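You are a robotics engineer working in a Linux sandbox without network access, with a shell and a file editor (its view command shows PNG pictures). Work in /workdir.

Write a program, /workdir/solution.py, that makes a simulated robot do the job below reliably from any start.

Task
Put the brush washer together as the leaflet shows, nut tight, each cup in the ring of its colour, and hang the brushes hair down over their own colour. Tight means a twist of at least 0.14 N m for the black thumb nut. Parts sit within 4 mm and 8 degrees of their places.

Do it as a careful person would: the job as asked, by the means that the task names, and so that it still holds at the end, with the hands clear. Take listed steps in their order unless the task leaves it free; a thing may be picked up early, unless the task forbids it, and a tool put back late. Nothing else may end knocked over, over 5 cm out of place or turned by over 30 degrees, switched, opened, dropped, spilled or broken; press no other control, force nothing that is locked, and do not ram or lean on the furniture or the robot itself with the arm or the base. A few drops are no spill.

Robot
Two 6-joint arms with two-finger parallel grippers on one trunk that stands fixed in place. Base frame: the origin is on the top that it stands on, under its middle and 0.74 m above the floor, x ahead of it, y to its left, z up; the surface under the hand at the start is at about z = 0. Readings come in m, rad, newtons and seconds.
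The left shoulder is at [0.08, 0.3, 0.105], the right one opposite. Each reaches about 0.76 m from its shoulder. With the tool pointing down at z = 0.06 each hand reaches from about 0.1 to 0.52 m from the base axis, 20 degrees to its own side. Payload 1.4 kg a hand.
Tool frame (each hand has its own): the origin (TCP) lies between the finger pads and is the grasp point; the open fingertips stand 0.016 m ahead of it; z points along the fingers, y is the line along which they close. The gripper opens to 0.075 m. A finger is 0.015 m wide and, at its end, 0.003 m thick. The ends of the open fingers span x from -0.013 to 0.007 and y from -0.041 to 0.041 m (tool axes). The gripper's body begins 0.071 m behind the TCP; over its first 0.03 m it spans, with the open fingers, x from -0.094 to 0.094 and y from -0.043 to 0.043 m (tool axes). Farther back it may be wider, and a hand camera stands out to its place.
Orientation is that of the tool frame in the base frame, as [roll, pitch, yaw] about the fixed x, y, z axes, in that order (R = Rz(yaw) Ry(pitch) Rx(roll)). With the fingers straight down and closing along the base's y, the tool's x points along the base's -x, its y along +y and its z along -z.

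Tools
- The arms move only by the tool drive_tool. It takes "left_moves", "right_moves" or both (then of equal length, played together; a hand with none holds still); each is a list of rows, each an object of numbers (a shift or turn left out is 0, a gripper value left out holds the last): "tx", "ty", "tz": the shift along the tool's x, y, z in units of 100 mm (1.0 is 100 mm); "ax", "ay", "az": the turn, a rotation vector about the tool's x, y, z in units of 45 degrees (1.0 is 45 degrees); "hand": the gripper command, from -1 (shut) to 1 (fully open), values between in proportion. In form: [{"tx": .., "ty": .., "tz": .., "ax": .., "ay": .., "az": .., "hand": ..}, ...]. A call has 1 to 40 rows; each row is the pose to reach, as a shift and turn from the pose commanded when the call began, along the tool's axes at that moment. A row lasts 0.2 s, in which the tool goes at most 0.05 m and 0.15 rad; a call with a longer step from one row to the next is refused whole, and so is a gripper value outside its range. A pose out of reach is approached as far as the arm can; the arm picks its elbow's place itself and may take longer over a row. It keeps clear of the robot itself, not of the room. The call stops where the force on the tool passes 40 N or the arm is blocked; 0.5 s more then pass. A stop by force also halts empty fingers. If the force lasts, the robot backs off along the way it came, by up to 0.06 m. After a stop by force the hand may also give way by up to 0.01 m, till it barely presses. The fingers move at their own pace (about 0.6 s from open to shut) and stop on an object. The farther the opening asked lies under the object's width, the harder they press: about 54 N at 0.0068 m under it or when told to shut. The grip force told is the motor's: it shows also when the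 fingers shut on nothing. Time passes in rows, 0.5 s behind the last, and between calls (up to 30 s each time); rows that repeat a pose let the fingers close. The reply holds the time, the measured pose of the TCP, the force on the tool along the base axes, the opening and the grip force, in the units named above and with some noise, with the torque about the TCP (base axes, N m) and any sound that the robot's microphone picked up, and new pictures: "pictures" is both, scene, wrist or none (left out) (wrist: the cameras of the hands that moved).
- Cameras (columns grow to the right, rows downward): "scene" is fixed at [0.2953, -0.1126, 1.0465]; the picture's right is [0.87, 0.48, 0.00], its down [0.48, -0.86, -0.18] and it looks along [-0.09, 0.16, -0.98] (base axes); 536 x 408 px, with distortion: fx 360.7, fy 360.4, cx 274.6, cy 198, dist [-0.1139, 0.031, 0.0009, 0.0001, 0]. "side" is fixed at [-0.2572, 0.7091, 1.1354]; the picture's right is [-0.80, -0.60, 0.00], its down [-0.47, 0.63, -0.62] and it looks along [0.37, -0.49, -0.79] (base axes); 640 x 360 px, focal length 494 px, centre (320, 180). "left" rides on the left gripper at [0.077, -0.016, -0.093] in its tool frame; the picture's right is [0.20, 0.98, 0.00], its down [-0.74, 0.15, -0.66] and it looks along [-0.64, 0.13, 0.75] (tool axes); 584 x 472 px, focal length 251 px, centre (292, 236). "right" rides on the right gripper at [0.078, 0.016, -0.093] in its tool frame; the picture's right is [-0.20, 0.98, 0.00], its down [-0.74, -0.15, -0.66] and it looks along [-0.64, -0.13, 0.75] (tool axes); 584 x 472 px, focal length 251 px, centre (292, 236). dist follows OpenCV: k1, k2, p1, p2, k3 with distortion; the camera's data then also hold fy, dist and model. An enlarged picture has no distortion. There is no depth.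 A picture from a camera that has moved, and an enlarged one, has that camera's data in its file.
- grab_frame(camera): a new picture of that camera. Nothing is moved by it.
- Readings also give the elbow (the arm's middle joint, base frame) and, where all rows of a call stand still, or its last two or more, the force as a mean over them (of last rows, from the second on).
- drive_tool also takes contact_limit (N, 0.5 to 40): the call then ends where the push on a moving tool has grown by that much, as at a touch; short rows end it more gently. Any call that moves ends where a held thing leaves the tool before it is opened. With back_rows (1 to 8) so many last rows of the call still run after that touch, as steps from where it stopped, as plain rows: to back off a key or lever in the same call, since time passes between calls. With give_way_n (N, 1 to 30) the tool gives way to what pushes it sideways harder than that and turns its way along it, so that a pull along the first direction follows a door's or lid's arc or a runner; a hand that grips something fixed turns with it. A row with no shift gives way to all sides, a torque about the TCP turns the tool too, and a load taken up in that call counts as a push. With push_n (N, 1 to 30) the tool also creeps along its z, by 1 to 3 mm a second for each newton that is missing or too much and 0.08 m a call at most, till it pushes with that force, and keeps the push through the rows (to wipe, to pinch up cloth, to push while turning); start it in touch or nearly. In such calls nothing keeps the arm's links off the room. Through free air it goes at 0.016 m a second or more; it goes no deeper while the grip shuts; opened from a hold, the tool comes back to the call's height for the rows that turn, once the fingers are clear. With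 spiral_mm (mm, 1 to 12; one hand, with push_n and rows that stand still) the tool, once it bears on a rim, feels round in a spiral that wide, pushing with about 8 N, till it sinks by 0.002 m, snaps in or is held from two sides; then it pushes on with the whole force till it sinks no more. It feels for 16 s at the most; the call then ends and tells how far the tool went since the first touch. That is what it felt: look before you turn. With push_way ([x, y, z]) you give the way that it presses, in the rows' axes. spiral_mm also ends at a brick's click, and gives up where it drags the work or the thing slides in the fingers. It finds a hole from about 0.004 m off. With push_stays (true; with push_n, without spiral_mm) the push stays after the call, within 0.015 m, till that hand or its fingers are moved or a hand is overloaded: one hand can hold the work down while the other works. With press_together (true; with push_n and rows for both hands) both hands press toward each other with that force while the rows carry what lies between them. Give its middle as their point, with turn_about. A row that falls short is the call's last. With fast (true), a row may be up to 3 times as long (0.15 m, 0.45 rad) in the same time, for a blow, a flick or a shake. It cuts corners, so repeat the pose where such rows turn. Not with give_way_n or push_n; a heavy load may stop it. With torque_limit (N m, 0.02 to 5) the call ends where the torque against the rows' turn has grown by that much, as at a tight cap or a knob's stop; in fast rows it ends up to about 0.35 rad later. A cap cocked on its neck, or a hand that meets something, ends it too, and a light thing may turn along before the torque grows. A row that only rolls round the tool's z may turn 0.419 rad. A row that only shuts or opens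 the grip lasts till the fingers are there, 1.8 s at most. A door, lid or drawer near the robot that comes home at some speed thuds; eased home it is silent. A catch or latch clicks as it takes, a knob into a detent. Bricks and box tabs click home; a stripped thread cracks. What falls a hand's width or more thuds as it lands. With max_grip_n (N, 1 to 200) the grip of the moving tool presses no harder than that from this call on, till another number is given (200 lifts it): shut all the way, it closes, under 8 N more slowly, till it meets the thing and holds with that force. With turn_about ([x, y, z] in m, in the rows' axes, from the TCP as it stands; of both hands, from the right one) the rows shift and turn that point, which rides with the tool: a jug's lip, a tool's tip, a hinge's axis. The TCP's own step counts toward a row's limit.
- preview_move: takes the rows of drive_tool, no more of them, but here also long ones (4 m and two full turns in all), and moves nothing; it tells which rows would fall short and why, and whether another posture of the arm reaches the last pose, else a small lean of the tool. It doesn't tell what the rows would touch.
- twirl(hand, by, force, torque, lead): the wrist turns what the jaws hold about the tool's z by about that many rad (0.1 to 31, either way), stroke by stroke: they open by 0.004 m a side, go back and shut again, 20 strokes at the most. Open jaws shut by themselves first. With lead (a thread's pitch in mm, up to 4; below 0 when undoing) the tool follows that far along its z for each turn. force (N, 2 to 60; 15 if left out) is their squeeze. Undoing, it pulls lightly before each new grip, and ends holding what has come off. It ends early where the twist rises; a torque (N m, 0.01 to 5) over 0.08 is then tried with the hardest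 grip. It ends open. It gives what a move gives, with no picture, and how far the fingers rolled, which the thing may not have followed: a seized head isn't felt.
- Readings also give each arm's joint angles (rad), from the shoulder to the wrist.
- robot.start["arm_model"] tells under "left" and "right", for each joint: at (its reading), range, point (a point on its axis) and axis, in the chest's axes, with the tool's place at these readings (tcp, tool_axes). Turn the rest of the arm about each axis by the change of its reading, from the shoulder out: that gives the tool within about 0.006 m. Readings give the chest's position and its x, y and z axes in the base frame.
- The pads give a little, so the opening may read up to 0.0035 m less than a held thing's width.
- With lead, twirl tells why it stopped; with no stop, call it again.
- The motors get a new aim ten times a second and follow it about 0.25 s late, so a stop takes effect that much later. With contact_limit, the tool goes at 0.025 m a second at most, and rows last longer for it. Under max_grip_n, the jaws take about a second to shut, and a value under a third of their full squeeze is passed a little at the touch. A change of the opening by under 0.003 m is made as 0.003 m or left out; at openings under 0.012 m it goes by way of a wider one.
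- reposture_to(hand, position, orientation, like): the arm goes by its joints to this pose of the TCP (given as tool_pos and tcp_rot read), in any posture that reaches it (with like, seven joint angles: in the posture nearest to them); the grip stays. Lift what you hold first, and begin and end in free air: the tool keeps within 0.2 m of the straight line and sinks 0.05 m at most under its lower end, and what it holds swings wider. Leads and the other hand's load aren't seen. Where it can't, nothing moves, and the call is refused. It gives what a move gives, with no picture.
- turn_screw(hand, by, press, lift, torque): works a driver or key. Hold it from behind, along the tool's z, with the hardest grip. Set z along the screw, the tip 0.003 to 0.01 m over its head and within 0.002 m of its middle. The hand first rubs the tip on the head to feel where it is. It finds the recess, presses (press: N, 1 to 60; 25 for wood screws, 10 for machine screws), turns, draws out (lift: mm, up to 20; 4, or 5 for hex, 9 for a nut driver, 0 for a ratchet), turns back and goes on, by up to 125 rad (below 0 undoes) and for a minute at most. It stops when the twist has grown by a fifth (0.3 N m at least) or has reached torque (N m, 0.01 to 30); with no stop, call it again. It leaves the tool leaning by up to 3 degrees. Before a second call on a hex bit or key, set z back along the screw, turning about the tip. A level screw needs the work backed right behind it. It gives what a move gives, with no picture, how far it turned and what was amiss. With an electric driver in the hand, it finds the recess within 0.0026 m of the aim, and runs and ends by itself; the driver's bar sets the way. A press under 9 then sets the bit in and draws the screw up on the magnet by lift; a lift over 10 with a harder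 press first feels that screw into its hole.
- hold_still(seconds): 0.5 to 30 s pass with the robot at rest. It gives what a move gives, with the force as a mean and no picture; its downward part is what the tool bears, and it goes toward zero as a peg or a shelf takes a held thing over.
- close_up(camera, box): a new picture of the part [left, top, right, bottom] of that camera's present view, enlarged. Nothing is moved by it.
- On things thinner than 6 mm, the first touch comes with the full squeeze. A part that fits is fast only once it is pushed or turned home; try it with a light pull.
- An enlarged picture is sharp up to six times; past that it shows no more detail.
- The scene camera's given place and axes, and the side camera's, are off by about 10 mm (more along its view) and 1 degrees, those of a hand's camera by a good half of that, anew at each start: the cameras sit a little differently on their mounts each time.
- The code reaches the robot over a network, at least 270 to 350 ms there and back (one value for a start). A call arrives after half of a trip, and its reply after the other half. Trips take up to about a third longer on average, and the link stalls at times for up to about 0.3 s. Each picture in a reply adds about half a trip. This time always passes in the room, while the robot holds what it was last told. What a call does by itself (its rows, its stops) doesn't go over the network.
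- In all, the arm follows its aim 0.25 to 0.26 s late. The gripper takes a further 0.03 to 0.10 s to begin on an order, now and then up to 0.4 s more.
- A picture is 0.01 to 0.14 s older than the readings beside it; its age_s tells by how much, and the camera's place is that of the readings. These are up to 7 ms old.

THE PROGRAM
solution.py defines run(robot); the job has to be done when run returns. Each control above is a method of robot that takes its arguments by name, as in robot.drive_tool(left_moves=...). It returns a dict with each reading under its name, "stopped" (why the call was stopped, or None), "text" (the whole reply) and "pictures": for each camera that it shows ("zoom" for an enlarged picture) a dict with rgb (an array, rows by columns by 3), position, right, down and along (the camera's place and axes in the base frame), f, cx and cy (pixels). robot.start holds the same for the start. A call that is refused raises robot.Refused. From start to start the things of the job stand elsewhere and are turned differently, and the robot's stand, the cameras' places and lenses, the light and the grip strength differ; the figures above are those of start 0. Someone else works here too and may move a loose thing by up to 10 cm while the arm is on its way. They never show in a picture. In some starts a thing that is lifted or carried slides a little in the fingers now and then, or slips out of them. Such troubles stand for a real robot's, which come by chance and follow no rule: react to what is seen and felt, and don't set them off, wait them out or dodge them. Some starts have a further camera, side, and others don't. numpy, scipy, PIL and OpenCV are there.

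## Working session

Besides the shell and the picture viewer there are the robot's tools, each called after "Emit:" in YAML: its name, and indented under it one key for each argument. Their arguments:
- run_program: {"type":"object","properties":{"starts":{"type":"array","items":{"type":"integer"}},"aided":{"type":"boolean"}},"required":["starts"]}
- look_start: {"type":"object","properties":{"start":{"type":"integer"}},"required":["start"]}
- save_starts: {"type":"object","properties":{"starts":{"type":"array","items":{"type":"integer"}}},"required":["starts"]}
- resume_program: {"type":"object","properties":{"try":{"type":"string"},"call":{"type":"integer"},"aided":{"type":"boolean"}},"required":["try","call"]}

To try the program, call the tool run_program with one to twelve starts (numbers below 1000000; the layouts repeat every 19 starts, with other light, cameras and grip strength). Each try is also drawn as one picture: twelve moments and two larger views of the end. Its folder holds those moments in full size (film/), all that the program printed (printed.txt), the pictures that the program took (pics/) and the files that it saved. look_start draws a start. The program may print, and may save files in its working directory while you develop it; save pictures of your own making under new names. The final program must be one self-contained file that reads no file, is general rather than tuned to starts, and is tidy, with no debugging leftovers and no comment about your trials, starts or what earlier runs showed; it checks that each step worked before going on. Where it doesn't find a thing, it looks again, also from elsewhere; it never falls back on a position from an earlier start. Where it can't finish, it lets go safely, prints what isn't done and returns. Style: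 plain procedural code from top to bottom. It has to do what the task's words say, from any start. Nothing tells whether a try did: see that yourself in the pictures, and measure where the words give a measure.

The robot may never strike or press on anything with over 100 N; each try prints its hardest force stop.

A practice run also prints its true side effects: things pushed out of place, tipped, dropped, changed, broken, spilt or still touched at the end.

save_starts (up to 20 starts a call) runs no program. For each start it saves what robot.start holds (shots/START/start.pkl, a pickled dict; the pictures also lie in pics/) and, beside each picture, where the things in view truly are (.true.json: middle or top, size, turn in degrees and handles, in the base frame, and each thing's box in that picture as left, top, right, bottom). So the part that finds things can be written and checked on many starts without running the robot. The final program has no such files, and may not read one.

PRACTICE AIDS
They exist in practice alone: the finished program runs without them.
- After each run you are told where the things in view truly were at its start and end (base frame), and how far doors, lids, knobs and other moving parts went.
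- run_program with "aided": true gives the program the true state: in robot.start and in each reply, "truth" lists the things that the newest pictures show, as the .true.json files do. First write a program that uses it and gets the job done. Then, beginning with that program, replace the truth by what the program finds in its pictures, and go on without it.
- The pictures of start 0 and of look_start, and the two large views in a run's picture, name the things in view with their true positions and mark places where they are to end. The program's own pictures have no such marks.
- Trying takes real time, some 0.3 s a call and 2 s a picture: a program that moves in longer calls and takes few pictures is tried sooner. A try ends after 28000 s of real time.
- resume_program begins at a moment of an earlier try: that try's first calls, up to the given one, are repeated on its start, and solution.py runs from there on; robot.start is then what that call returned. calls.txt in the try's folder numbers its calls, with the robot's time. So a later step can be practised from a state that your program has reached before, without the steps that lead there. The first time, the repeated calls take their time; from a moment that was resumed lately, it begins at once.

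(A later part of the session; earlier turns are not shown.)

```bash
cd /workdir; cat src/6_job.py
```

```text
# ---------------------------------------------------------------- looking round

def rest(hand):
    """Take the arm out of the way; the other goes first if it bars the way."""
    if np.abs(ARMS[hand]["q"] - RESTS[hand]).max() > 0.1:
        other = other_hand(hand)
        way = rough_balls(hand, np.linspace(ARMS[hand]["q"], RESTS[hand], 30))
        if ARMS[hand]["watches"] and room_between(way, rough_balls(other, ARMS[other]["q"])).min() < 0:
            ARMS[hand]["watches"] = False
            rest(other)
        travel(hand, RESTS[hand])


def work_with(hand):
    """Make room for this hand."""
    rest(other_hand(hand))


def survey():
    """Find all things with the scene camera, whose height is taken from the size of the base."""
    for hand in HANDS:
        rest(hand)
    view = scene_view()
    base = search_table(view, "base", unknown_height=True)
    if base is not None:
        view["pose"] = CELL["scene"] = along_sight(view, view["pose"], base[:3, 3], 0.0)
    THINGS["leaflet"]["pose"] = find_leaflet(view)
    for kind in ("base", "cup", "grid", "hanger", "brush", "post", "nut"):
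        for name, thing in THINGS.items():
            if thing["kind"] == kind:
                thing["pose"] = search_table(view, name)
        if kind == "brush":
            note_rack()
    note_area()
    dev_survey(view)  #DEV


def tie_frames(hand):
    """Make the scene camera agree with the left arm on where the base is, and the right arm with both."""
    rest(hand)
    base = THINGS["base"]["pose"]
    seen = search_table(scene_view(base[:3, 3]), "base")
    if seen is None or length((base - seen)[:2, 3]) > 0.05 or abs(gap(seen, base)[5]) > 8 * DEG:
        return
    dev_note("align", gap(seen, base) / ([MM] * 3 + [DEG] * 3))  #DEV
    if hand == "left":
        change = level(base) @ np.linalg.inv(level(seen))
        CELL["scene"] = change @ CELL["scene"]
        CELL["rack"] = [(change @ at, *shape) for at, *shape in CELL["rack"]]
        for name, thing in THINGS.items():
            if name != "base" and thing["pose"] is not None:
                thing["pose"] = change @ thing["pose"]
    else:
        arm, change = ARMS[hand], level(seen) @ np.linalg.inv(level(base))
        arm["origin"] = carry(change, arm["origin"])
        arm["offsets"][0] += heading(change[:3, 0])
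        note_pose("base", change @ base)


def looks_round(near):
    """Pictures of the free hands' cameras, of one part of the table after another."""
    spots = grid_of([0.17, 0.32, 0.47], [-0.25, -0.05, 0.15, 0.33, 0.5], [0.0])
    for spot in [near * [1, 1, 0], *spots[length(spots - near).argsort()]]:
        for hand in sorted(HANDS, key=lambda hand: length(spot - SHOULDERS[hand])):
            postures = [] if ARMS[hand]["holds"] else viewpoints(hand, spot, 1, (0.22, 0.35))
            if postures:
                work_with(hand)
                travel(hand, postures[0], WIDEST)
                yield hand_view(hand)
                break


def looks_from_above(near):
    """Pictures of the scene camera with the arms out of the way: of the part round a point, then of all."""
    for hand in HANDS:
        rest(hand)
    yield scene_view(near)
    yield scene_view()


def find(name):
    """Look for a thing that is not where it was; from close by first, if the view from above has misled."""
    thing = THINGS[name]
    last = thing["pose"] if thing["pose"] is not None else thing["last"]
    near = np.array([0.3, 0.2, 0.0]) if last is None else last[:3, 3] * [1, 1, 0]
    for looks in (looks_from_above, looks_round)[::-1 if len(thing["failed"]) % 3 == 2 else 1]:
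        for view in looks(near):
            pose = search_table(view, name)
            if pose is not None:
                note_pose(name, pose)
                thing["lost"] = False
                dev_seen(name, pose, pose)  #DEV
                return
            thing["fell"] = name != "base" and last is not None
    raise Trouble(f"the {name} is nowhere to be seen")


def look_at(hand, name, view=None):
    """Take the thing's pose from the hand's camera. Returns how far it is from where it was thought to be."""
    thing = THINGS[name]
    before = thing["pose"]
    margin = grid_of([-0.02, 0.02], [-0.02, 0.02], [0.0])[:, None]
    pose = search_near(view or framed_view(hand, np.vstack(body_of(thing["kind"], before) + margin), 2), name)
    if pose is None:
        thing["lost"] = True
        raise Trouble(f"the {name} is not where it was")
    note_pose(name, pose)
    dev_seen(name, before, pose)  #DEV
    return length(gap(before, pose) * [1, 1, 1, 0, 0, 0]) + 0.06 * length(gap(before, pose)[3:])


def grip_pivot(hand):
    """Frame at the grip, in the tool's: z along the held thing, y across the fingers."""
    arm = ARMS[hand]
    axis, origin = arm["grip"][:3, 2], arm["grip"][:3, 3]
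    across = np.cross([0, 1, 0], axis) / length(np.cross([0, 1, 0], axis))
    pads = np.array([0, 0, 0.008])
    return frame(np.array([across, np.cross(axis, across), axis]).T, origin + axis * (axis @ (pads - origin)))


def look_in_hand(hand, views, spread):
    """Take from the pictures how the held thing sits in the fingers.

    spread: by how many mm it may be off at the grip: along the fingers, across them and along its axis.
    """
    arm, tool = ARMS[hand], tool_pose(hand)
    thing = THINGS[arm["holds"]]
    sights, solids = [(view, thing) for view in views], known_solids([arm["holds"]])
    if thing["kind"] == "post" and arm["width"] < 0.016:  # it has rolled onto two flats
        arm["grip"] = arm["grip"] @ frame(spin(2, (heading(arm["grip"][1, :3]) % (60 * DEG)) - 30 * DEG))
    pivot, held = tool @ grip_pivot(hand), tool @ arm["grip"]
    steps, across = np.arange(-0.012, 0.0121, 0.0015), np.arange(-4, 5) * 0.0015 if spread[1] > 2 else [0.0]
    spread = [*spread, 0.7 * spread[1] ** 0.5, 3, GRIPS[thing["kind"]]["twist"]]
    pose, share = fit(sights, held, spread, pivot, solids, reach=4)
    if share < 0.75:
        turns = [spin(1, turn * DEG) for turn in range(-24, 25, 3)]
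        turns += [spin(2, turn * DEG) for turn in range(-56, 57, 4) if thing["kind"] == "hanger"]
        shifts = grid_of(steps, across, steps) @ pivot[:3, :3].T
        trials = [(pivot @ frame(turn) @ np.linalg.inv(pivot) @ held, shifts) for turn in turns]
        for start in [start for view in views for start in scan(view, thing, trials, 0.0015, keep=2)]:
            other = fit(sights, start, spread, pivot, solids)
            if other[1] > share + 0.1:
                pose, share = other
    dev_held(hand, views, pose, share, gap(pivot, pose @ np.linalg.inv(held) @ pivot))  #DEV
    if share > 0.4:
        arm["grip"] = np.linalg.inv(tool) @ pose


# ---------------------------------------------------------------- taking and setting down

def check_hold(hand):
    """Raise if the thing has left the fingers."""
    arm = ARMS[hand]
    name = arm["holds"]
    if name and arm["squeeze"] < 3:
        take_readings(CELL["robot"].hold_still(seconds=1.0))
    if name and arm["width"] < 0.55 * GRIPS[THINGS[name]["kind"]]["width"] * MM:
        THINGS[name].update(last=tool_pose(hand) @ arm["grip"], lost=True, fell=True)
        arm["holds"] = None
        dev_note("SLIP", name, THINGS[name]["last"][:3, 3] / MM)  #DEV
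        raise Trouble(f"the {name} has slipped out of the fingers")


def pick(hand, name, grip):
    arm, thing = ARMS[hand], THINGS[name]
    sizes = GRIPS[thing["kind"]]
    work_with(hand)
    tool = thing["pose"] @ np.linalg.inv(grip)
    thing["failed"].append((hand, tool))
    travel(hand, joints_for(hand, raised(tool, HOVER)), sizes["open"] * MM)
    if look_at(hand, name) > 0.02:
        thing["failed"].pop()
        raise Trouble(f"the {name} has been moved")
    tool = thing["pose"] @ np.linalg.inv(grip)
    slide(hand, raised(tool, 0.7 * HOVER))
    settle(hand, tool, (2, 2, 2.5))
    if tool_pose(hand)[2, 3] > tool[2, 3] + 0.005:
        slide(hand, raised(tool, HOVER))
        raise Trouble(f"the fingers met something on their way down to the {name}")
    width = set_fingers(hand, 0, sizes["force"])
    dev_note("gripped", name, hand, width / MM, gap(tool, tool_pose(hand)) / ([MM] * 3 + [DEG] * 3), "tilt/lean", np.arcsin(tool[2, :2]) / DEG)  #DEV
    if not -4.5 < width / MM - sizes["width"] < 2:
        set_fingers(hand, sizes["open"] * MM)
        slide(hand, raised(tool, HOVER))
        raise Trouble(f"the fingers have not got the {name}")
    arm.update(holds=name, grip=np.linalg.inv(tool_pose(hand)) @ thing["pose"])
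    arm["grip"] = shifted(arm["grip"], [0, -grip_pivot(hand)[1, 3], 0])
    thing.update(pose=None, fell=False, seated=False, failed=[], jams=0)
    free = shifted(tool, 0.012 * UP)
    follow(hand, [*straight_line(hand, tool_pose(hand), free), *straight_line(hand, free, raised(tool, HOVER), 0.012)])
    check_hold(hand)
    look_in_hand(hand, [framed_view(hand, body_of(thing["kind"], tool_pose(hand) @ arm["grip"]))], (2, 0.4, 2))


def let_go(hand):
    """Open the fingers a little and draw them clear of the thing."""
    arm = ARMS[hand]
    thing = THINGS[arm["holds"]]
    thing["pose"], arm["holds"] = tool_pose(hand) @ arm["grip"], None
    set_fingers(hand, min(WIDEST, (GRIPS[thing["kind"]]["width"] + 11) * MM))
    draw_clear(hand)


def lay_down(hand, name):
    """Set the held thing on the table, to take it anew."""
    work_with(hand)
    tool, pose = relay_spot(hand, name, seat_of(name))
    travel(hand, joints_for(hand, shifted(tool, HOVER * UP)))
    slide(hand, shifted(tool, 0.012 * UP))
    stays_over = lower_to(hand, shifted(tool, -0.002 * UP))
    dev_note("laid", name, gap(tool, tool_pose(hand)) / ([MM] * 3 + [DEG] * 3))  #DEV
    if stays_over > 0.012:
        slide(hand, shifted(tool, HOVER * UP))
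        CELL["rack"].append(tube(0, 30, 0, 30, frame(p=pose[:3, 3] * [1, 1, 0])))
        raise Trouble("something lies on the spot")
    let_go(hand)
    THINGS[name].update(pose=pose, fell=True)
    look_at(hand, name)


def seat_of(name):
    thing = THINGS[name]
    return THINGS[thing["host"]]["pose"] @ thing["seat"]


def place_watcher(hand, name, home, views):
    """Bring the other hand's camera to where it sees the held thing and its seat, from a side that the views lack."""
    arm, watcher, kind = ARMS[hand], other_hand(hand), THINGS[name]["kind"]
    entry, base = carry(seat_of(name), GRIPS[kind]["depth"] * MM * UP), THINGS["base"]["pose"]
    spots = np.vstack([carry(tool_pose(hand) @ arm["grip"], np.array(BULK[kind])[:12, :3] * MM), [entry] * 4])
    edge = carry(base, circle(85, 12, "any", 12)[:, :3] * MM)
    balls = robot_balls(hand, arm["q"], hand_balls(hand, arm["width"]))
    solids = known_solids([name, THINGS[name]["host"]])
    postures = view_postures(watcher, (entry + base[:3, 3]) / 2, (0.26, 0.52), (0, 75), [joints_for(hand, home)])
    scores, ways = np.zeros(len(postures)), np.zeros((len(postures), 3))
    for k, q in enumerate(postures):
        tool = tool_pose(watcher, q)
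        lens = dict(CELL["lenses"][watcher], pose=tool @ ARMS[watcher]["mount"])
        eye, fingers = lens["pose"][:3, 3], placed_balls(tool, hand_balls(watcher, WIDEST - 0.01, camera=False))
        seen = [in_picture(lens, project(lens, points)) & ~hidden(points, eye, in_the_way, np.r_[balls, fingers])
                for points, in_the_way in ((spots, solids), (edge, []))]
        ways[k] = unit(eye - entry)
        scores[k] = (seen[0].mean() * seen[1].mean() * np.clip(0.4 + 1.5 * ways[k, 2], 0, 1)
                     * (1 - 0.08 * length(q - ARMS[watcher]["q"])))
    if views:
        scores *= np.abs(np.sin(heading(ways) - heading(views[-1]["pose"][:3, 3] - entry)))
    else:
        scores *= (scores * np.abs(np.sin(heading(ways)[:, None] - heading(ways)))).max(1, initial=0) ** 0.5
    dev_note("watcher", len(postures), scores.max(initial=0))  #DEV
    if scores.max(initial=0) > 0.1:
        travel(watcher, postures[scores.argmax()], WIDEST)
        ARMS[watcher]["watches"] = True


def watcher_view(hand, points):
    """A picture of the watching hand's camera, whose place is taken from the washer in it; None if that fails."""
    watcher, base = other_hand(hand), THINGS["base"]
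    if not ARMS[watcher]["watches"]:
        return None
    view = framed_view(watcher, np.vstack([points, carry(base["pose"], circle(80, 12, "any", 8)[:, :3] * MM)]))
    seen = search_near(view, "base", loose=True)
    if seen is None:
        return None
    dev_note("watched", DEV["best"][2], gap(base["pose"], seen) / ([MM] * 3 + [DEG] * 3))  #DEV
    return dict(view, pose=base["pose"] @ np.linalg.inv(seen) @ view["pose"])


def own_view(hand, point):
    """A picture of the working hand's camera, from which the washer's pose is taken; None if it is not in it."""
    view = hand_view(hand, point, 1.15)
    seen = search_near(view, "base")
    if seen is None or length(gap(THINGS["base"]["pose"], seen)[3:]) > 5 * DEG:
        return None
    dev_seen("base", THINGS["base"]["pose"], seen)  #DEV
    note_pose("base", seen)
    return view


def sight_seat(hand, name, home):
    """Look at the washer and the held thing together, from two sides if possible."""
    arm, thing, tool = ARMS[hand], THINGS[name], tool_pose(hand)
    thing["pose"] = tool @ arm["grip"]
    try:
        middle = (seat_of(name)[:3, 3] + THINGS["base"]["pose"][:3, 3] + 2 * tool[:3, 3]) / 4
        own = None if thing["kind"] == "brush" else own_view(hand, middle)  # over a brush the fingers hide the washer
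        views = [own] if own else []
        for count in range(3):
            if len(views) < 2 and (count or not ARMS[other_hand(hand)]["watches"]):
                place_watcher(hand, name, home, views)
            if len(views) < 2:
                views += filter(None, [watcher_view(hand, body_of(thing["kind"], thing["pose"]))])
        if not views:
            THINGS["base"]["lost"] = True
            raise Trouble("the washer is not where it was")
        grip_point = (tool @ grip_pivot(hand))[:3, 3]
        close = [framed_view(hand, body_of(thing["kind"], thing["pose"]))] if own else []
        look_in_hand(hand, views + close, (2, 1, 2) if own else (5, 5, 4))
        thing["pose"] = tool @ arm["grip"]
        if thing["host"] != "base":
            refit_part(thing["host"], views)
        if not own:  # what seems a shift in the fingers is one between arm and washer
            shift = (grip_point - (tool @ grip_pivot(hand))[:3, 3]) * [1, 1, 0]
            arm["grip"] = np.linalg.inv(tool) @ shifted(thing["pose"], shift)
            note_pose("base", shifted(THINGS["base"]["pose"], shift))
    finally:
        thing["pose"] = None


def refit_part(name, views):
    """Take from the views how a seated part stands within its play."""
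    part = THINGS[name]
    fits = [fit([(view, part) for view in views], part["pose"] @ frame(spin(2, turn * DEG)),
                [1.5, 1.5, 1, 0.5, 0.5, 3], solids=known_solids([name]), reach=4)
            for turn in ((0, -5, 5, -10) if part["kind"] == "hanger" else [0])]
    pose, share = max(fits, key=lambda item: item[1])
    dev_checked(views, name, pose, share, np.r_[(pose - part["pose"])[:3, 3], gap(part["pose"], pose)[5]])  #DEV
    if share > 0.5:
        part["pose"] = pose


def bring_over_seat(hand, name):
    """Hold the thing just over its seat. Returns the tool's pose with the thing home."""
    arm, depth = ARMS[hand], GRIPS[THINGS[name]["kind"]]["depth"] * MM
    tool = best_seat_pose(hand, name, seat_of(name), arm["grip"])[1]
    turn = np.linalg.inv(seat_of(name)) @ tool @ arm["grip"]
    work_with(hand)
    travel(hand, joints_for(hand, within_reach(hand, shifted(tool, (depth + 0.02) * UP))))
    for allowed in (1, 1, 1.4, 2, 3):
        sight_seat(hand, name, tool)
        check_hold(hand)
        tool = level(seat_of(name), seat_of(name)[2, 3]) @ turn @ np.linalg.inv(arm["grip"])
        above = shifted(tool, (depth + 0.005) * UP)
        off = gap(tool_pose(hand) @ arm["grip"], above @ arm["grip"])
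        dev_note("over", name, off / ([MM] * 3 + [DEG] * 3))  #DEV
        if length(off[:2]) > 0.02 or length(off[3:]) > 12 * DEG:
            raise Trouble(f"the {name} is far from its seat")
        if length(off[:2]) < 0.002 * allowed and abs(off[2]) < 0.005 * allowed and length(off[3:]) < 2.5 * DEG * allowed:
            return tool
        settle(hand, within_reach(hand, above), (1.2, 1.2, 2.5))
    raise Trouble(f"the {name} does not come to rest over its seat")


def insert(hand, name):
    """Lower the held thing into its seat, trying round about where it does not go in, and let go of it."""
    kind = THINGS[name]["kind"]
    depth = GRIPS[kind]["depth"] * MM
    aim = tool = bring_over_seat(hand, name)
    seat = (tool @ ARMS[hand]["grip"])[:3, 3]
    tries = [(spin(2, 2.4 * k)[:, 0] * 0.7 * (k + 1.5) ** 0.5 * MM, (k % 3 - 1) * 2.5 * DEG * (GRIPS[kind]["turns"] < 10))
             for k in range(14)]
    for stage, height in enumerate((*np.arange(depth - 0.01, 0.004, -0.015), -0.003)):
        while lower_to(hand, shifted(aim, height * UP)) > 0.0058:
            lifted = (tool_pose(hand)[2, 3] - tool[2, 3] + 0.004) * UP
            dev_note("blocked", name, height / MM, (tool_pose(hand) - tool)[:3, 3] / MM, np.array(DEV["reply"][hand + "_ft_force"]))  #DEV
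            if not tries or kind == "grid" and 0.012 < lifted[2] < depth - 0.002:  # halfway in, it must be askew
                slide(hand, within_reach(hand, shifted(tool, (depth + 0.015) * UP)))
                raise Trouble(f"the {name} does not go into its seat")
            above, (aside, turn) = shifted(aim, lifted), tries.pop(0)
            aim = shifted(turned_about(tool, seat, turn), aside)
            follow(hand, [*straight_line(hand, tool_pose(hand), above, 0.003), joints_for(hand, shifted(aim, lifted))])
        if kind == "brush" and stage == 1:
            aside = true_hanger(name)
            aim, tool = shifted(aim, aside), shifted(tool, aside)
            slide(hand, shifted(aim, height * UP), 0.003)
    dev_note("lowered", name, (tool_pose(hand) - tool)[:3, 3] / MM, np.array(DEV["reply"][hand + "_ft_force"]))  #DEV
    let_go(hand)
    check_seated(hand, name)


def true_hanger(brush):
    """The hanger has play on its post. Returns the shift of a brush in its hole that turns it square over the cups."""
    hanger, before = THINGS["hanger"], seat_of(brush)
    twist = gap(hanger["pose"], THINGS["base"]["pose"])[5]
    dev_note("twist", twist / DEG)  #DEV
    hanger["pose"] = hanger["pose"] @ frame(spin(2, twist))
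    return (seat_of(brush) - before)[:3, 3] * [1, 1, 0]


def lower_to(hand, goal):
    """Go down to the goal. Returns by how much the tool stays over it."""
    slide(hand, goal, 0.004)
    check_hold(hand)
    return tool_pose(hand)[2, 3] - goal[2, 3]


def is_seated(name, views):
    """Whether the views show the thing in its seat."""
    thing, seat = THINGS[name], seat_of(name)
    pose, share = fit([(view, thing) for view in views], seat, [2, 2, 2, 2, 2, 3 * (GRIPS[thing["kind"]]["turns"] < 10)],
                      solids=known_solids([name]), reach=4)
    off = np.r_[pose[:3, 3] - seat[:3, 3], np.arccos(min(1, pose[2, 2]))]
    dev_checked(views, name, pose, share, off)  #DEV
    return share > 0.45 and length(off[:3]) < 0.004 and off[3] < 7 * DEG


def check_seated(hand, name):
    """See that the thing is in its seat: from where the hands are, and if in doubt from other sides too."""
    thing = THINGS[name]
    thing.update(pose=seat_of(name), seated=False)
    middle = core_of(thing["kind"], thing["pose"])
    views = [own_view(hand, middle), watcher_view(hand, body_of(thing["kind"], thing["pose"]))]
    seated = is_seated(name, [view for view in views if view])
    if not seated:
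        work_with(hand)
        for q in viewpoints(hand, middle / [1, 1, 2], 3, (0.22, 0.32)):
            if not seated:
                travel(hand, q, WIDEST)
                thing["pose"] = seat_of(name)
                seated = is_seated(name, [view for view in [own_view(hand, middle)] if view])
    thing.update(pose=seat_of(name), seated=seated, lost=not seated, fell=not seated)
    if not seated:
        raise Trouble(f"the {name} is not in its seat")


def fit_in(name):
    """Take a thing to its seat, or to a spot from which it can be taken there."""
    thing, hand = THINGS[name], holder_of(name)
    if name == "nut":
        thing["seat"] = NUT_SET
    if hand is None:
        if thing["lost"] or thing["pose"] is None:
            find(name)
        _, hand, grip = best_grasp(name, thing["pose"], seat_of(name))
        if hand is None:
            _, hand, grip = best_grasp(name, thing["pose"], None)
        if hand is None:
            thing["lost"] = True
            raise Trouble(f"no hand can take the {name}")
        pick(hand, name, grip)
    dev_mark("holding " + name)  #DEV
    if thing["jams"] < 3 and best_seat_pose(hand, name, seat_of(name), ARMS[hand]["grip"])[0] > 0:
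        thing["jams"] += 1
        insert(hand, name)
    else:
        lay_down(hand, name)


def holder_of(name):
    return next((hand for hand in HANDS if ARMS[hand]["holds"] == name), None)


def turn_nut(hand, stroke):
    """Grip the nut, turn it through the stroke and go back. Returns the turn, and whether the twist ended it."""
    arm, sizes = ARMS[hand], GRIPS["nut"]
    path = joints_for(hand, stroke)
    gripped = abs(set_fingers(hand, 0, sizes["force"]) / MM - sizes["width"]) < 4
    stop = gripped and follow(hand, path[1:], torque_limit=NUT_TWIST)
    reached = length(path - arm["q"]).argmin()
    dev_note("stroke", reached, len(path), stop, np.array(DEV["reply"][hand + "_moment"]) * 10, np.array(DEV["reply"][hand + "_ft_force"]), (tool_pose(hand) - stroke[reached])[:3, 3] / MM)  #DEV
    set_fingers(hand, sizes["open"] * MM)
    if not gripped:
        slide(hand, within_reach(hand, shifted(stroke[0], 0.04 * UP)))
        check_seated(hand, "nut")
        raise Trouble("the fingers have not got the nut")
    if stop:
        renew_aim(hand)
    follow(hand, [*path[reached:0:-2], path[0]], fast=True)
    return abs(gap(stroke[0], stroke[reached])[5]), bool(stop) and "torque" in stop


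def tighten(name):
    """Run the nut down its thread until it twice resists the full twist from the start of a stroke."""
    nut = THINGS[name]
    hand, stroke = best_stroke(THINGS["hanger"]["pose"] @ NUT_HOME)
    work_with(hand)
    planned = seat_of(name)
    ARMS[hand]["grip"] = np.linalg.inv(stroke[0]) @ planned
    travel(hand, joints_for(hand, within_reach(hand, shifted(stroke[0], 0.04 * UP))), GRIPS["nut"]["open"] * MM)
    if look_at(hand, "base") > 0.02:
        raise Trouble("the washer has been moved")
    stroke = shifted(stroke, (seat_of(name) - planned)[:3, 3])
    settle(hand, stroke[0], (1.5, 1.5, 2.5))
    firm = turned = 0
    while firm < 2 and turned < 60:
        turn, twisted = turn_nut(hand, stroke)
        firm, turned = (firm + 1) * (twisted and turn < 0.4), turned + max(turn, 0.5)
        nut["seat"] = frame(p=np.maximum(nut["seat"][:3, 3] - NUT_PITCH * turn / (2 * np.pi) * UP, NUT_HOME[:3, 3]))
    dev_note("turned", turned)  #DEV
    slide(hand, within_reach(hand, shifted(stroke[0], 0.04 * UP)))
    if firm < 2:
        raise Trouble("the nut does not get tight")
    nut["seat"] = NUT_HOME
    check_seated(hand, name)
    CELL["tight"] = True


# ---------------------------------------------------------------- the job

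def start_up(robot):
    cv2.setNumThreads(1)
    pictures = robot.start["pictures"]
    CELL.update(robot=robot, rng=np.random.default_rng(0), rack=[], area=np.zeros((1, 3)), tight=False,
                scene=camera_pose(pictures["scene"]),
                lenses={camera: lens_of(picture) for camera, picture in pictures.items()})
    for hand in HANDS:
        ARMS[hand] = dict(offsets=np.zeros(6), origin=SHOULDERS[hand], mount=MOUNTS[hand], holds=None, grip=None,
                          watches=False)
    take_readings(robot.start)
    for hand in HANDS:
        forget_aim(hand)

    def add(name, kind, colour=None, host=None, seat=None):
        THINGS[name] = dict(kind=kind, colour=colour, host=host, seat=seat, pose=None, last=None,
                            lost=False, fell=False, seated=False, failed=[], jams=0)

    add("leaflet", "leaflet")
    add("base", "base")
    for k, colour in enumerate(COLOURS):
        add(f"{colour} cup", "cup", colour, "base", around(k, 52) @ frame(p=[0, 0, 0.012]))
    for k, colour in enumerate(COLOURS):
        add(f"grid for the {colour} cup", "grid", None, "base", around(k, 52) @ frame(p=[0, 0, 0.016]))
    add("post", "post", None, "base", frame(p=[0, 0, 0.012]))
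    add("hanger", "hanger", None, "post", frame(p=[0, 0, 0.094]))
    add("nut", "nut", None, "hanger", NUT_SET)
    for k, colour in enumerate(COLOURS):
        for which, side in zip(("first", "second"), (-1, 1) if k < 2 else (1, -1)):
            add(f"{which} {colour} brush", "brush", colour, "hanger", around(k, 52) @ frame(p=[0, side * 0.015, -0.0615]))


def calibrate(hand):
    work_with(hand)
    if THINGS["base"]["pose"] is None or THINGS["base"]["lost"]:
        find("base")
    THINGS["base"]["lost"] = True
    calibrate_camera(hand)
    calibrate_arm(hand)
    THINGS["base"]["lost"] = False


def prepare():
    survey()
    for hand in HANDS:
        if not any(attempt(f"calibrate the {hand} arm", calibrate, hand) for _ in range(4)):
            raise Trouble(f"the {hand} arm is not calibrated")
        tie_frames(hand)
```

```bash
cd /workdir; cat src/7_run.py dev/harness.py dev/mk.sh dev/lg.sh
```

```text
def steps_left():
    """What is still to do, in the leaflet's order: (what in words, function, thing)."""
    steps = []
    for name, thing in THINGS.items():
        if thing["host"] and not thing["seated"]:
            steps.append((f"fit in the {name}", fit_in, name))
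        if name == "nut" and not CELL["tight"]:
            steps.append(("tighten the nut", tighten, name))
    return steps


def attempt(words, step, *arguments):
    """Do a step, and say so if it does not work. Returns whether it did."""
    try:
        step(*arguments)
        return True
    except Trouble as trouble:
        print(f"Trying to {words}: {trouble}.")
        dev_trouble(arguments[-1] if arguments else "", trouble)  #DEV
        return False


def take_step(step, name):
    for hand in HANDS:
        if ARMS[hand]["watches"]:
            rest(hand)
    if THINGS["base"]["lost"]:
        find("base")
    step(name)


def assemble():
    """Work at the first step that is left until none is, or until one has been tried too often."""
    tried = []
    while steps_left() and tried.count(steps_left()[0]) < 12:
        words, step, name = steps_left()[0]
        tried.append((words, step, name))
        dev_mark(words)  #DEV
        attempt(words, take_step, step, name)


def clear_hands():
    """Put down what is still held, and take the arms out of the way."""
    for hand in HANDS * 3:
        if ARMS[hand]["holds"]:
            attempt("put down what is held", lay_down, hand, ARMS[hand]["holds"])
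    for hand in HANDS * 2:
        attempt(f"rest the {hand} arm", rest, hand)


def run(robot):
    start_up(robot)
    if any(attempt("get to know the table", prepare) for _ in range(3)):
        assemble()
    clear_hands()
    print("Not done: " + ", ".join(words for words, *_ in steps_left()) if steps_left() else "All done.")


# ================================================================ dev harness
import pickle, time, json, os, traceback
np.set_printoptions(precision=1, suppress=True, linewidth=220)
DEV = dict(n=0, truth=[], clock=0, pics=0)
_log = open('log.txt', 'a', buffering=1)
def log(*a): print(f"[{DEV['n']} {DEV['clock']:.0f}s cpu{time.process_time():.0f}]", *[f'{x:.2f}' if isinstance(x, (float, np.floating)) else x for x in a], file=_log)
class Proxy:
    def __init__(s, r): s.r = r; s.start = r.start; s.Refused = r.Refused
    def __getattr__(s, k):
        def f(**kw):
            try: r = getattr(s.r, k)(**kw)
            except s.Refused as e:
                DEV['n'] += 1; log('REFUSED', k, e); raise
            DEV['n'] += 1; DEV['clock'] = r.get('clock', DEV['clock']); DEV['reply'] = r
            assert DEV['n'] < 4000
            if r.get('truth'): DEV['truth'] = r['truth']; print(json.dumps([DEV['n'], r['truth']]), file=open('truth.txt', 'a'))
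            print(DEV['n'], k, {a: (len(b) if a.endswith('moves') else b) for a, b in kw.items()}, '\n', r.get('text'), file=open('replies.txt', 'a'))
            return r
        return f
def dev_true(name, pose, raw=0):
    th = THINGS[name]; mid = dict(base=18, cup=22.5, grid=27, post=63, hanger=10, nut=8, brush=85)[th['kind']]
    c = carry(pose, mid * MM * UP); key = th['kind']
    T = [t for t in DEV['truth'] if key in t['name'].split()[-1] and (not th['colour'] or th['colour'] in t['name'])]
    if not T: return ''
    if key == 'hanger': c = carry(pose, 14 * MM * UP); P = [np.array(t['handles'][0]) for t in T]
    else: P = [np.array(t['centre']) for t in T]
    k = np.argmin([length(p - c) for p in P]); return (c - P[k], T[k]['tilt']) if raw else f"err{(c - P[k]) / MM} tilt{T[k]['tilt']}"
def dev_draw(view, items, tag):
    im = view['image'].clip(0, 255).astype(np.uint8)[:, :, ::-1].copy()
    for thing, pose in items:
        P = outline(view, thing, pose); u, n, off, st = nearest_edges(view, P, 2.5); hid = hidden(P[:, :3], view['pose'][:3, 3], [], view['balls'])
        for p, o, s, h in zip(u, off, st, hid):
            if np.abs(p).max() < 5000: cv2.circle(im, tuple(np.round((p - .5) * 8).astype(int).tolist()), 8, (255, 0, 255) if h else (0, 255, 0) if s > .035 and abs(o) < 1.3 else (0, 0, 255), -1, cv2.LINE_AA, 3)
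    cv2.putText(im, f"{DEV['n']} {tag}", (4, 16), 0, .55, (0, 255, 255), 1)
    cv2.imwrite(f"v{DEV['n']:04d}_{tag.replace(' ', '_')}.jpg", im)
def dev_keep(view, tag, **more):
    pickle.dump(dict(view=dict(view, image=view['image'].round().clip(0, 255).astype(np.uint8), slopes={}), ARMS=ARMS, THINGS=THINGS, rack=CELL['rack'], **more), open(f"s{DEV['n']:04d}_{tag.replace(' ', '_')}.pkl", 'wb'))
def dev_reply(hand, reply):
    if reply['stopped'] or np.abs(ARMS[hand]['aim'] - ARMS[hand]['q']).max() > 0.06 or 'sound' in reply['text'] or 'out of reach' in reply['text']:
        log('  stop', hand, reply['stopped'], 'F', np.array(reply[hand + '_ft_force']), 'lag', (ARMS[hand]['aim'] - ARMS[hand]['q']) * 1e3, [l for l in reply['text'].split('\n') if 'sound' in l or 'out of reach' in l])
def dev_candidate(view, name, pose, share):
    DEV['view'] = view; print(DEV['n'], name, round(share, 2), pose[:3, 3] / MM, file=open('cands.txt', 'a'))
    if DEV.get('best', (0, 0, 0))[:2] != (DEV['n'], name) or share > DEV['best'][2]: DEV['best'] = (DEV['n'], name, share)
def dev_note(*a, **k):
    log(*a)
    if a[0] == 'fingers': dev_draw(k['views'][0][0], [(k['views'][0][1], k['pose'])], 'fingers')
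    if a[0] == 'solve': dev_draw(DEV['view'], [], 'solve')
def dev_survey(view):
    dev_draw(view, [(t, t['pose']) for t in THINGS.values() if t['pose'] is not None], 'survey'); dev_keep(view, 'survey')
    log('survey missing', [n for n, t in THINGS.items() if t['pose'] is None])
def dev_seen(name, before, pose):
    log('seen', name, DEV['best'][2], 'moved', (pose - before)[:3, 3] / MM, gap(before, pose)[3:] / DEG, dev_true(name, pose))
    dev_draw(DEV['view'], [(THINGS[name], pose)], 'seen ' + name); dev_keep(DEV['view'], 'seen', name=name, before=before, pose=pose, truth=DEV['truth'])
def dev_rel(name, pose):
    a, b = dev_true(name, pose, 1), dev_true('base', THINGS['base']['pose'], 1)
    return '' if a == '' or b == '' else f'rel{(a[0] - b[0]) / MM} tilt{a[1]}'
def dev_held(hand, views, pose, share, g):
    name = ARMS[hand]['holds']
    log('held', name, len(views), share, g / ([MM] * 3 + [DEG] * 3), dev_rel(name, pose), 'mytilt', np.arccos(min(1, pose[2, 2])) / DEG)
    b = THINGS['base']
    for k, view in enumerate(views): dev_draw(view, [(THINGS[name], pose)] + [(b, b['pose'])] * (len(views) > 1), f'held{k} ' + name); dev_keep(view, f'held{k}', name=name, hand=hand, pose=pose, truth=DEV['truth'])
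def dev_checked(views, name, pose, share, off):
    log('checked', name, len(views), share, off / ([MM] * 3 + [DEG]), dev_rel(name, pose))
    for k, view in enumerate(views): dev_draw(view, [(THINGS[name], pose)], f'check{k} ' + name); dev_keep(view, f'check{k}', name=name, pose=pose, truth=DEV['truth'])
def dev_trouble(name, trouble):
    name = str(name)
    log('TROUBLE', name, trouble)
    if 'view' in DEV: dev_draw(DEV['view'], [(t, t['pose']) for t in THINGS.values() if t['pose'] is not None and t['kind'] != 'leaflet'], 'trouble'); dev_keep(DEV['view'], 'trouble', name=name)
    DEV['troubles'] = DEV.get('troubles', 0) + 1
    if DEV['troubles'] > MAXTROUBLE: raise SystemError('too many troubles')
def dev_mark(tag):
    log('MARK', tag)
    pickle.dump((DEV['n'], ARMS, THINGS, {k: v for k, v in CELL.items() if k != 'robot'}), open(f"ck{DEV['n']:04d}.pkl", 'wb'))
    if STOP and STOP in tag: raise SystemError('stop at ' + tag)
def dev_post(*a): print("   post colour", np.round(a, 2).tolist(), file=open("cands.txt", "a"))
def dev_nut(hand):
    dev_mark('nut over stud'); raise SystemError('nut')
_run = run
def run(robot):
    robot = Proxy(robot)
    try:
        if not RESUME: return _run(robot)
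        import glob
        here = np.r_[[angles(frame(Rotation.from_euler('xyz', robot.start[h + '_tcp_rot']).as_matrix(), robot.start[h + '_tool_pos'] - SHOULDERS[h])) for h in HANDS]]
        def far(f):
            a = pickle.load(open(f, 'rb'))[1]; return np.abs(here - [a[h]['q'] for h in HANDS]).sum()
        f = min(sorted(glob.glob('/workdir/runs/' + RESUME + '/ck*.pkl'))[::-1], key=far); log('resume', f, far(f) * 1e3)
        DEV['n'], a, t, c = pickle.load(open(f, 'rb')); robot.start.setdefault('pictures', {}); robot.start['pictures'].setdefault('scene', dict(rgb=np.zeros((2, 2, 3)), f=1, cx=1, cy=1, right=[1, 0, 0], down=[0, 1, 0], along=[0, 0, 1], position=[0, 0, 0])); start_up(robot); fresh = {n: dict(host=x['host'], seat=x['seat']) for n, x in THINGS.items()}; [t[n].update(x) for n, x in fresh.items()]; [a[h].setdefault(k, v) for h in HANDS for k, v in ARMS[h].items()]; [t[n].setdefault(k, v) for n in t for k, v in THINGS[n].items()]; ARMS.update(a); THINGS.update(t); CELL.update(c, robot=robot); cv2.setNumThreads(1)
        if 'resumed' in globals(): return resumed(robot)
        assemble(); print('left', [s[0] for s in steps_left()])
        clear_hands()
    except SystemError as e: print('END', e); log('END', e)
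    except Exception: log(traceback.format_exc()); print(traceback.format_exc()[-600:])
    finally: log('finished')
#!/bin/bash
# mk.sh WATCH [STOP [RESUME [extra files...]]]
w=$1; stop=$2; res=$3; shift; shift; shift
(echo "WATCH=$w; STOP='$stop'; RESUME='$res'; MAXTROUBLE=${MAXTROUBLE:-8}"; cat /workdir/dev/dog.py; echo; cat /workdir/src/*.py /workdir/dev/harness.py "$@") > /workdir/solution.py
python3 -m py_compile /workdir/solution.py
#!/bin/bash
# lg.sh RUN FROM TO [width]
awk -v a=$2 -v b=$3 '{n=substr($1,2)+0; if(n>=a&&n<=b) print}' /workdir/runs/$1/log.txt | grep -v "route \|watcher \|watched " | sed -E 's/^\[([0-9]+) ([0-9]+)s cpu[0-9]+\]/\1/; s/for the //; s/ +/ /g; s/\[ /[/g' | cut -c1-${4:-130}
```

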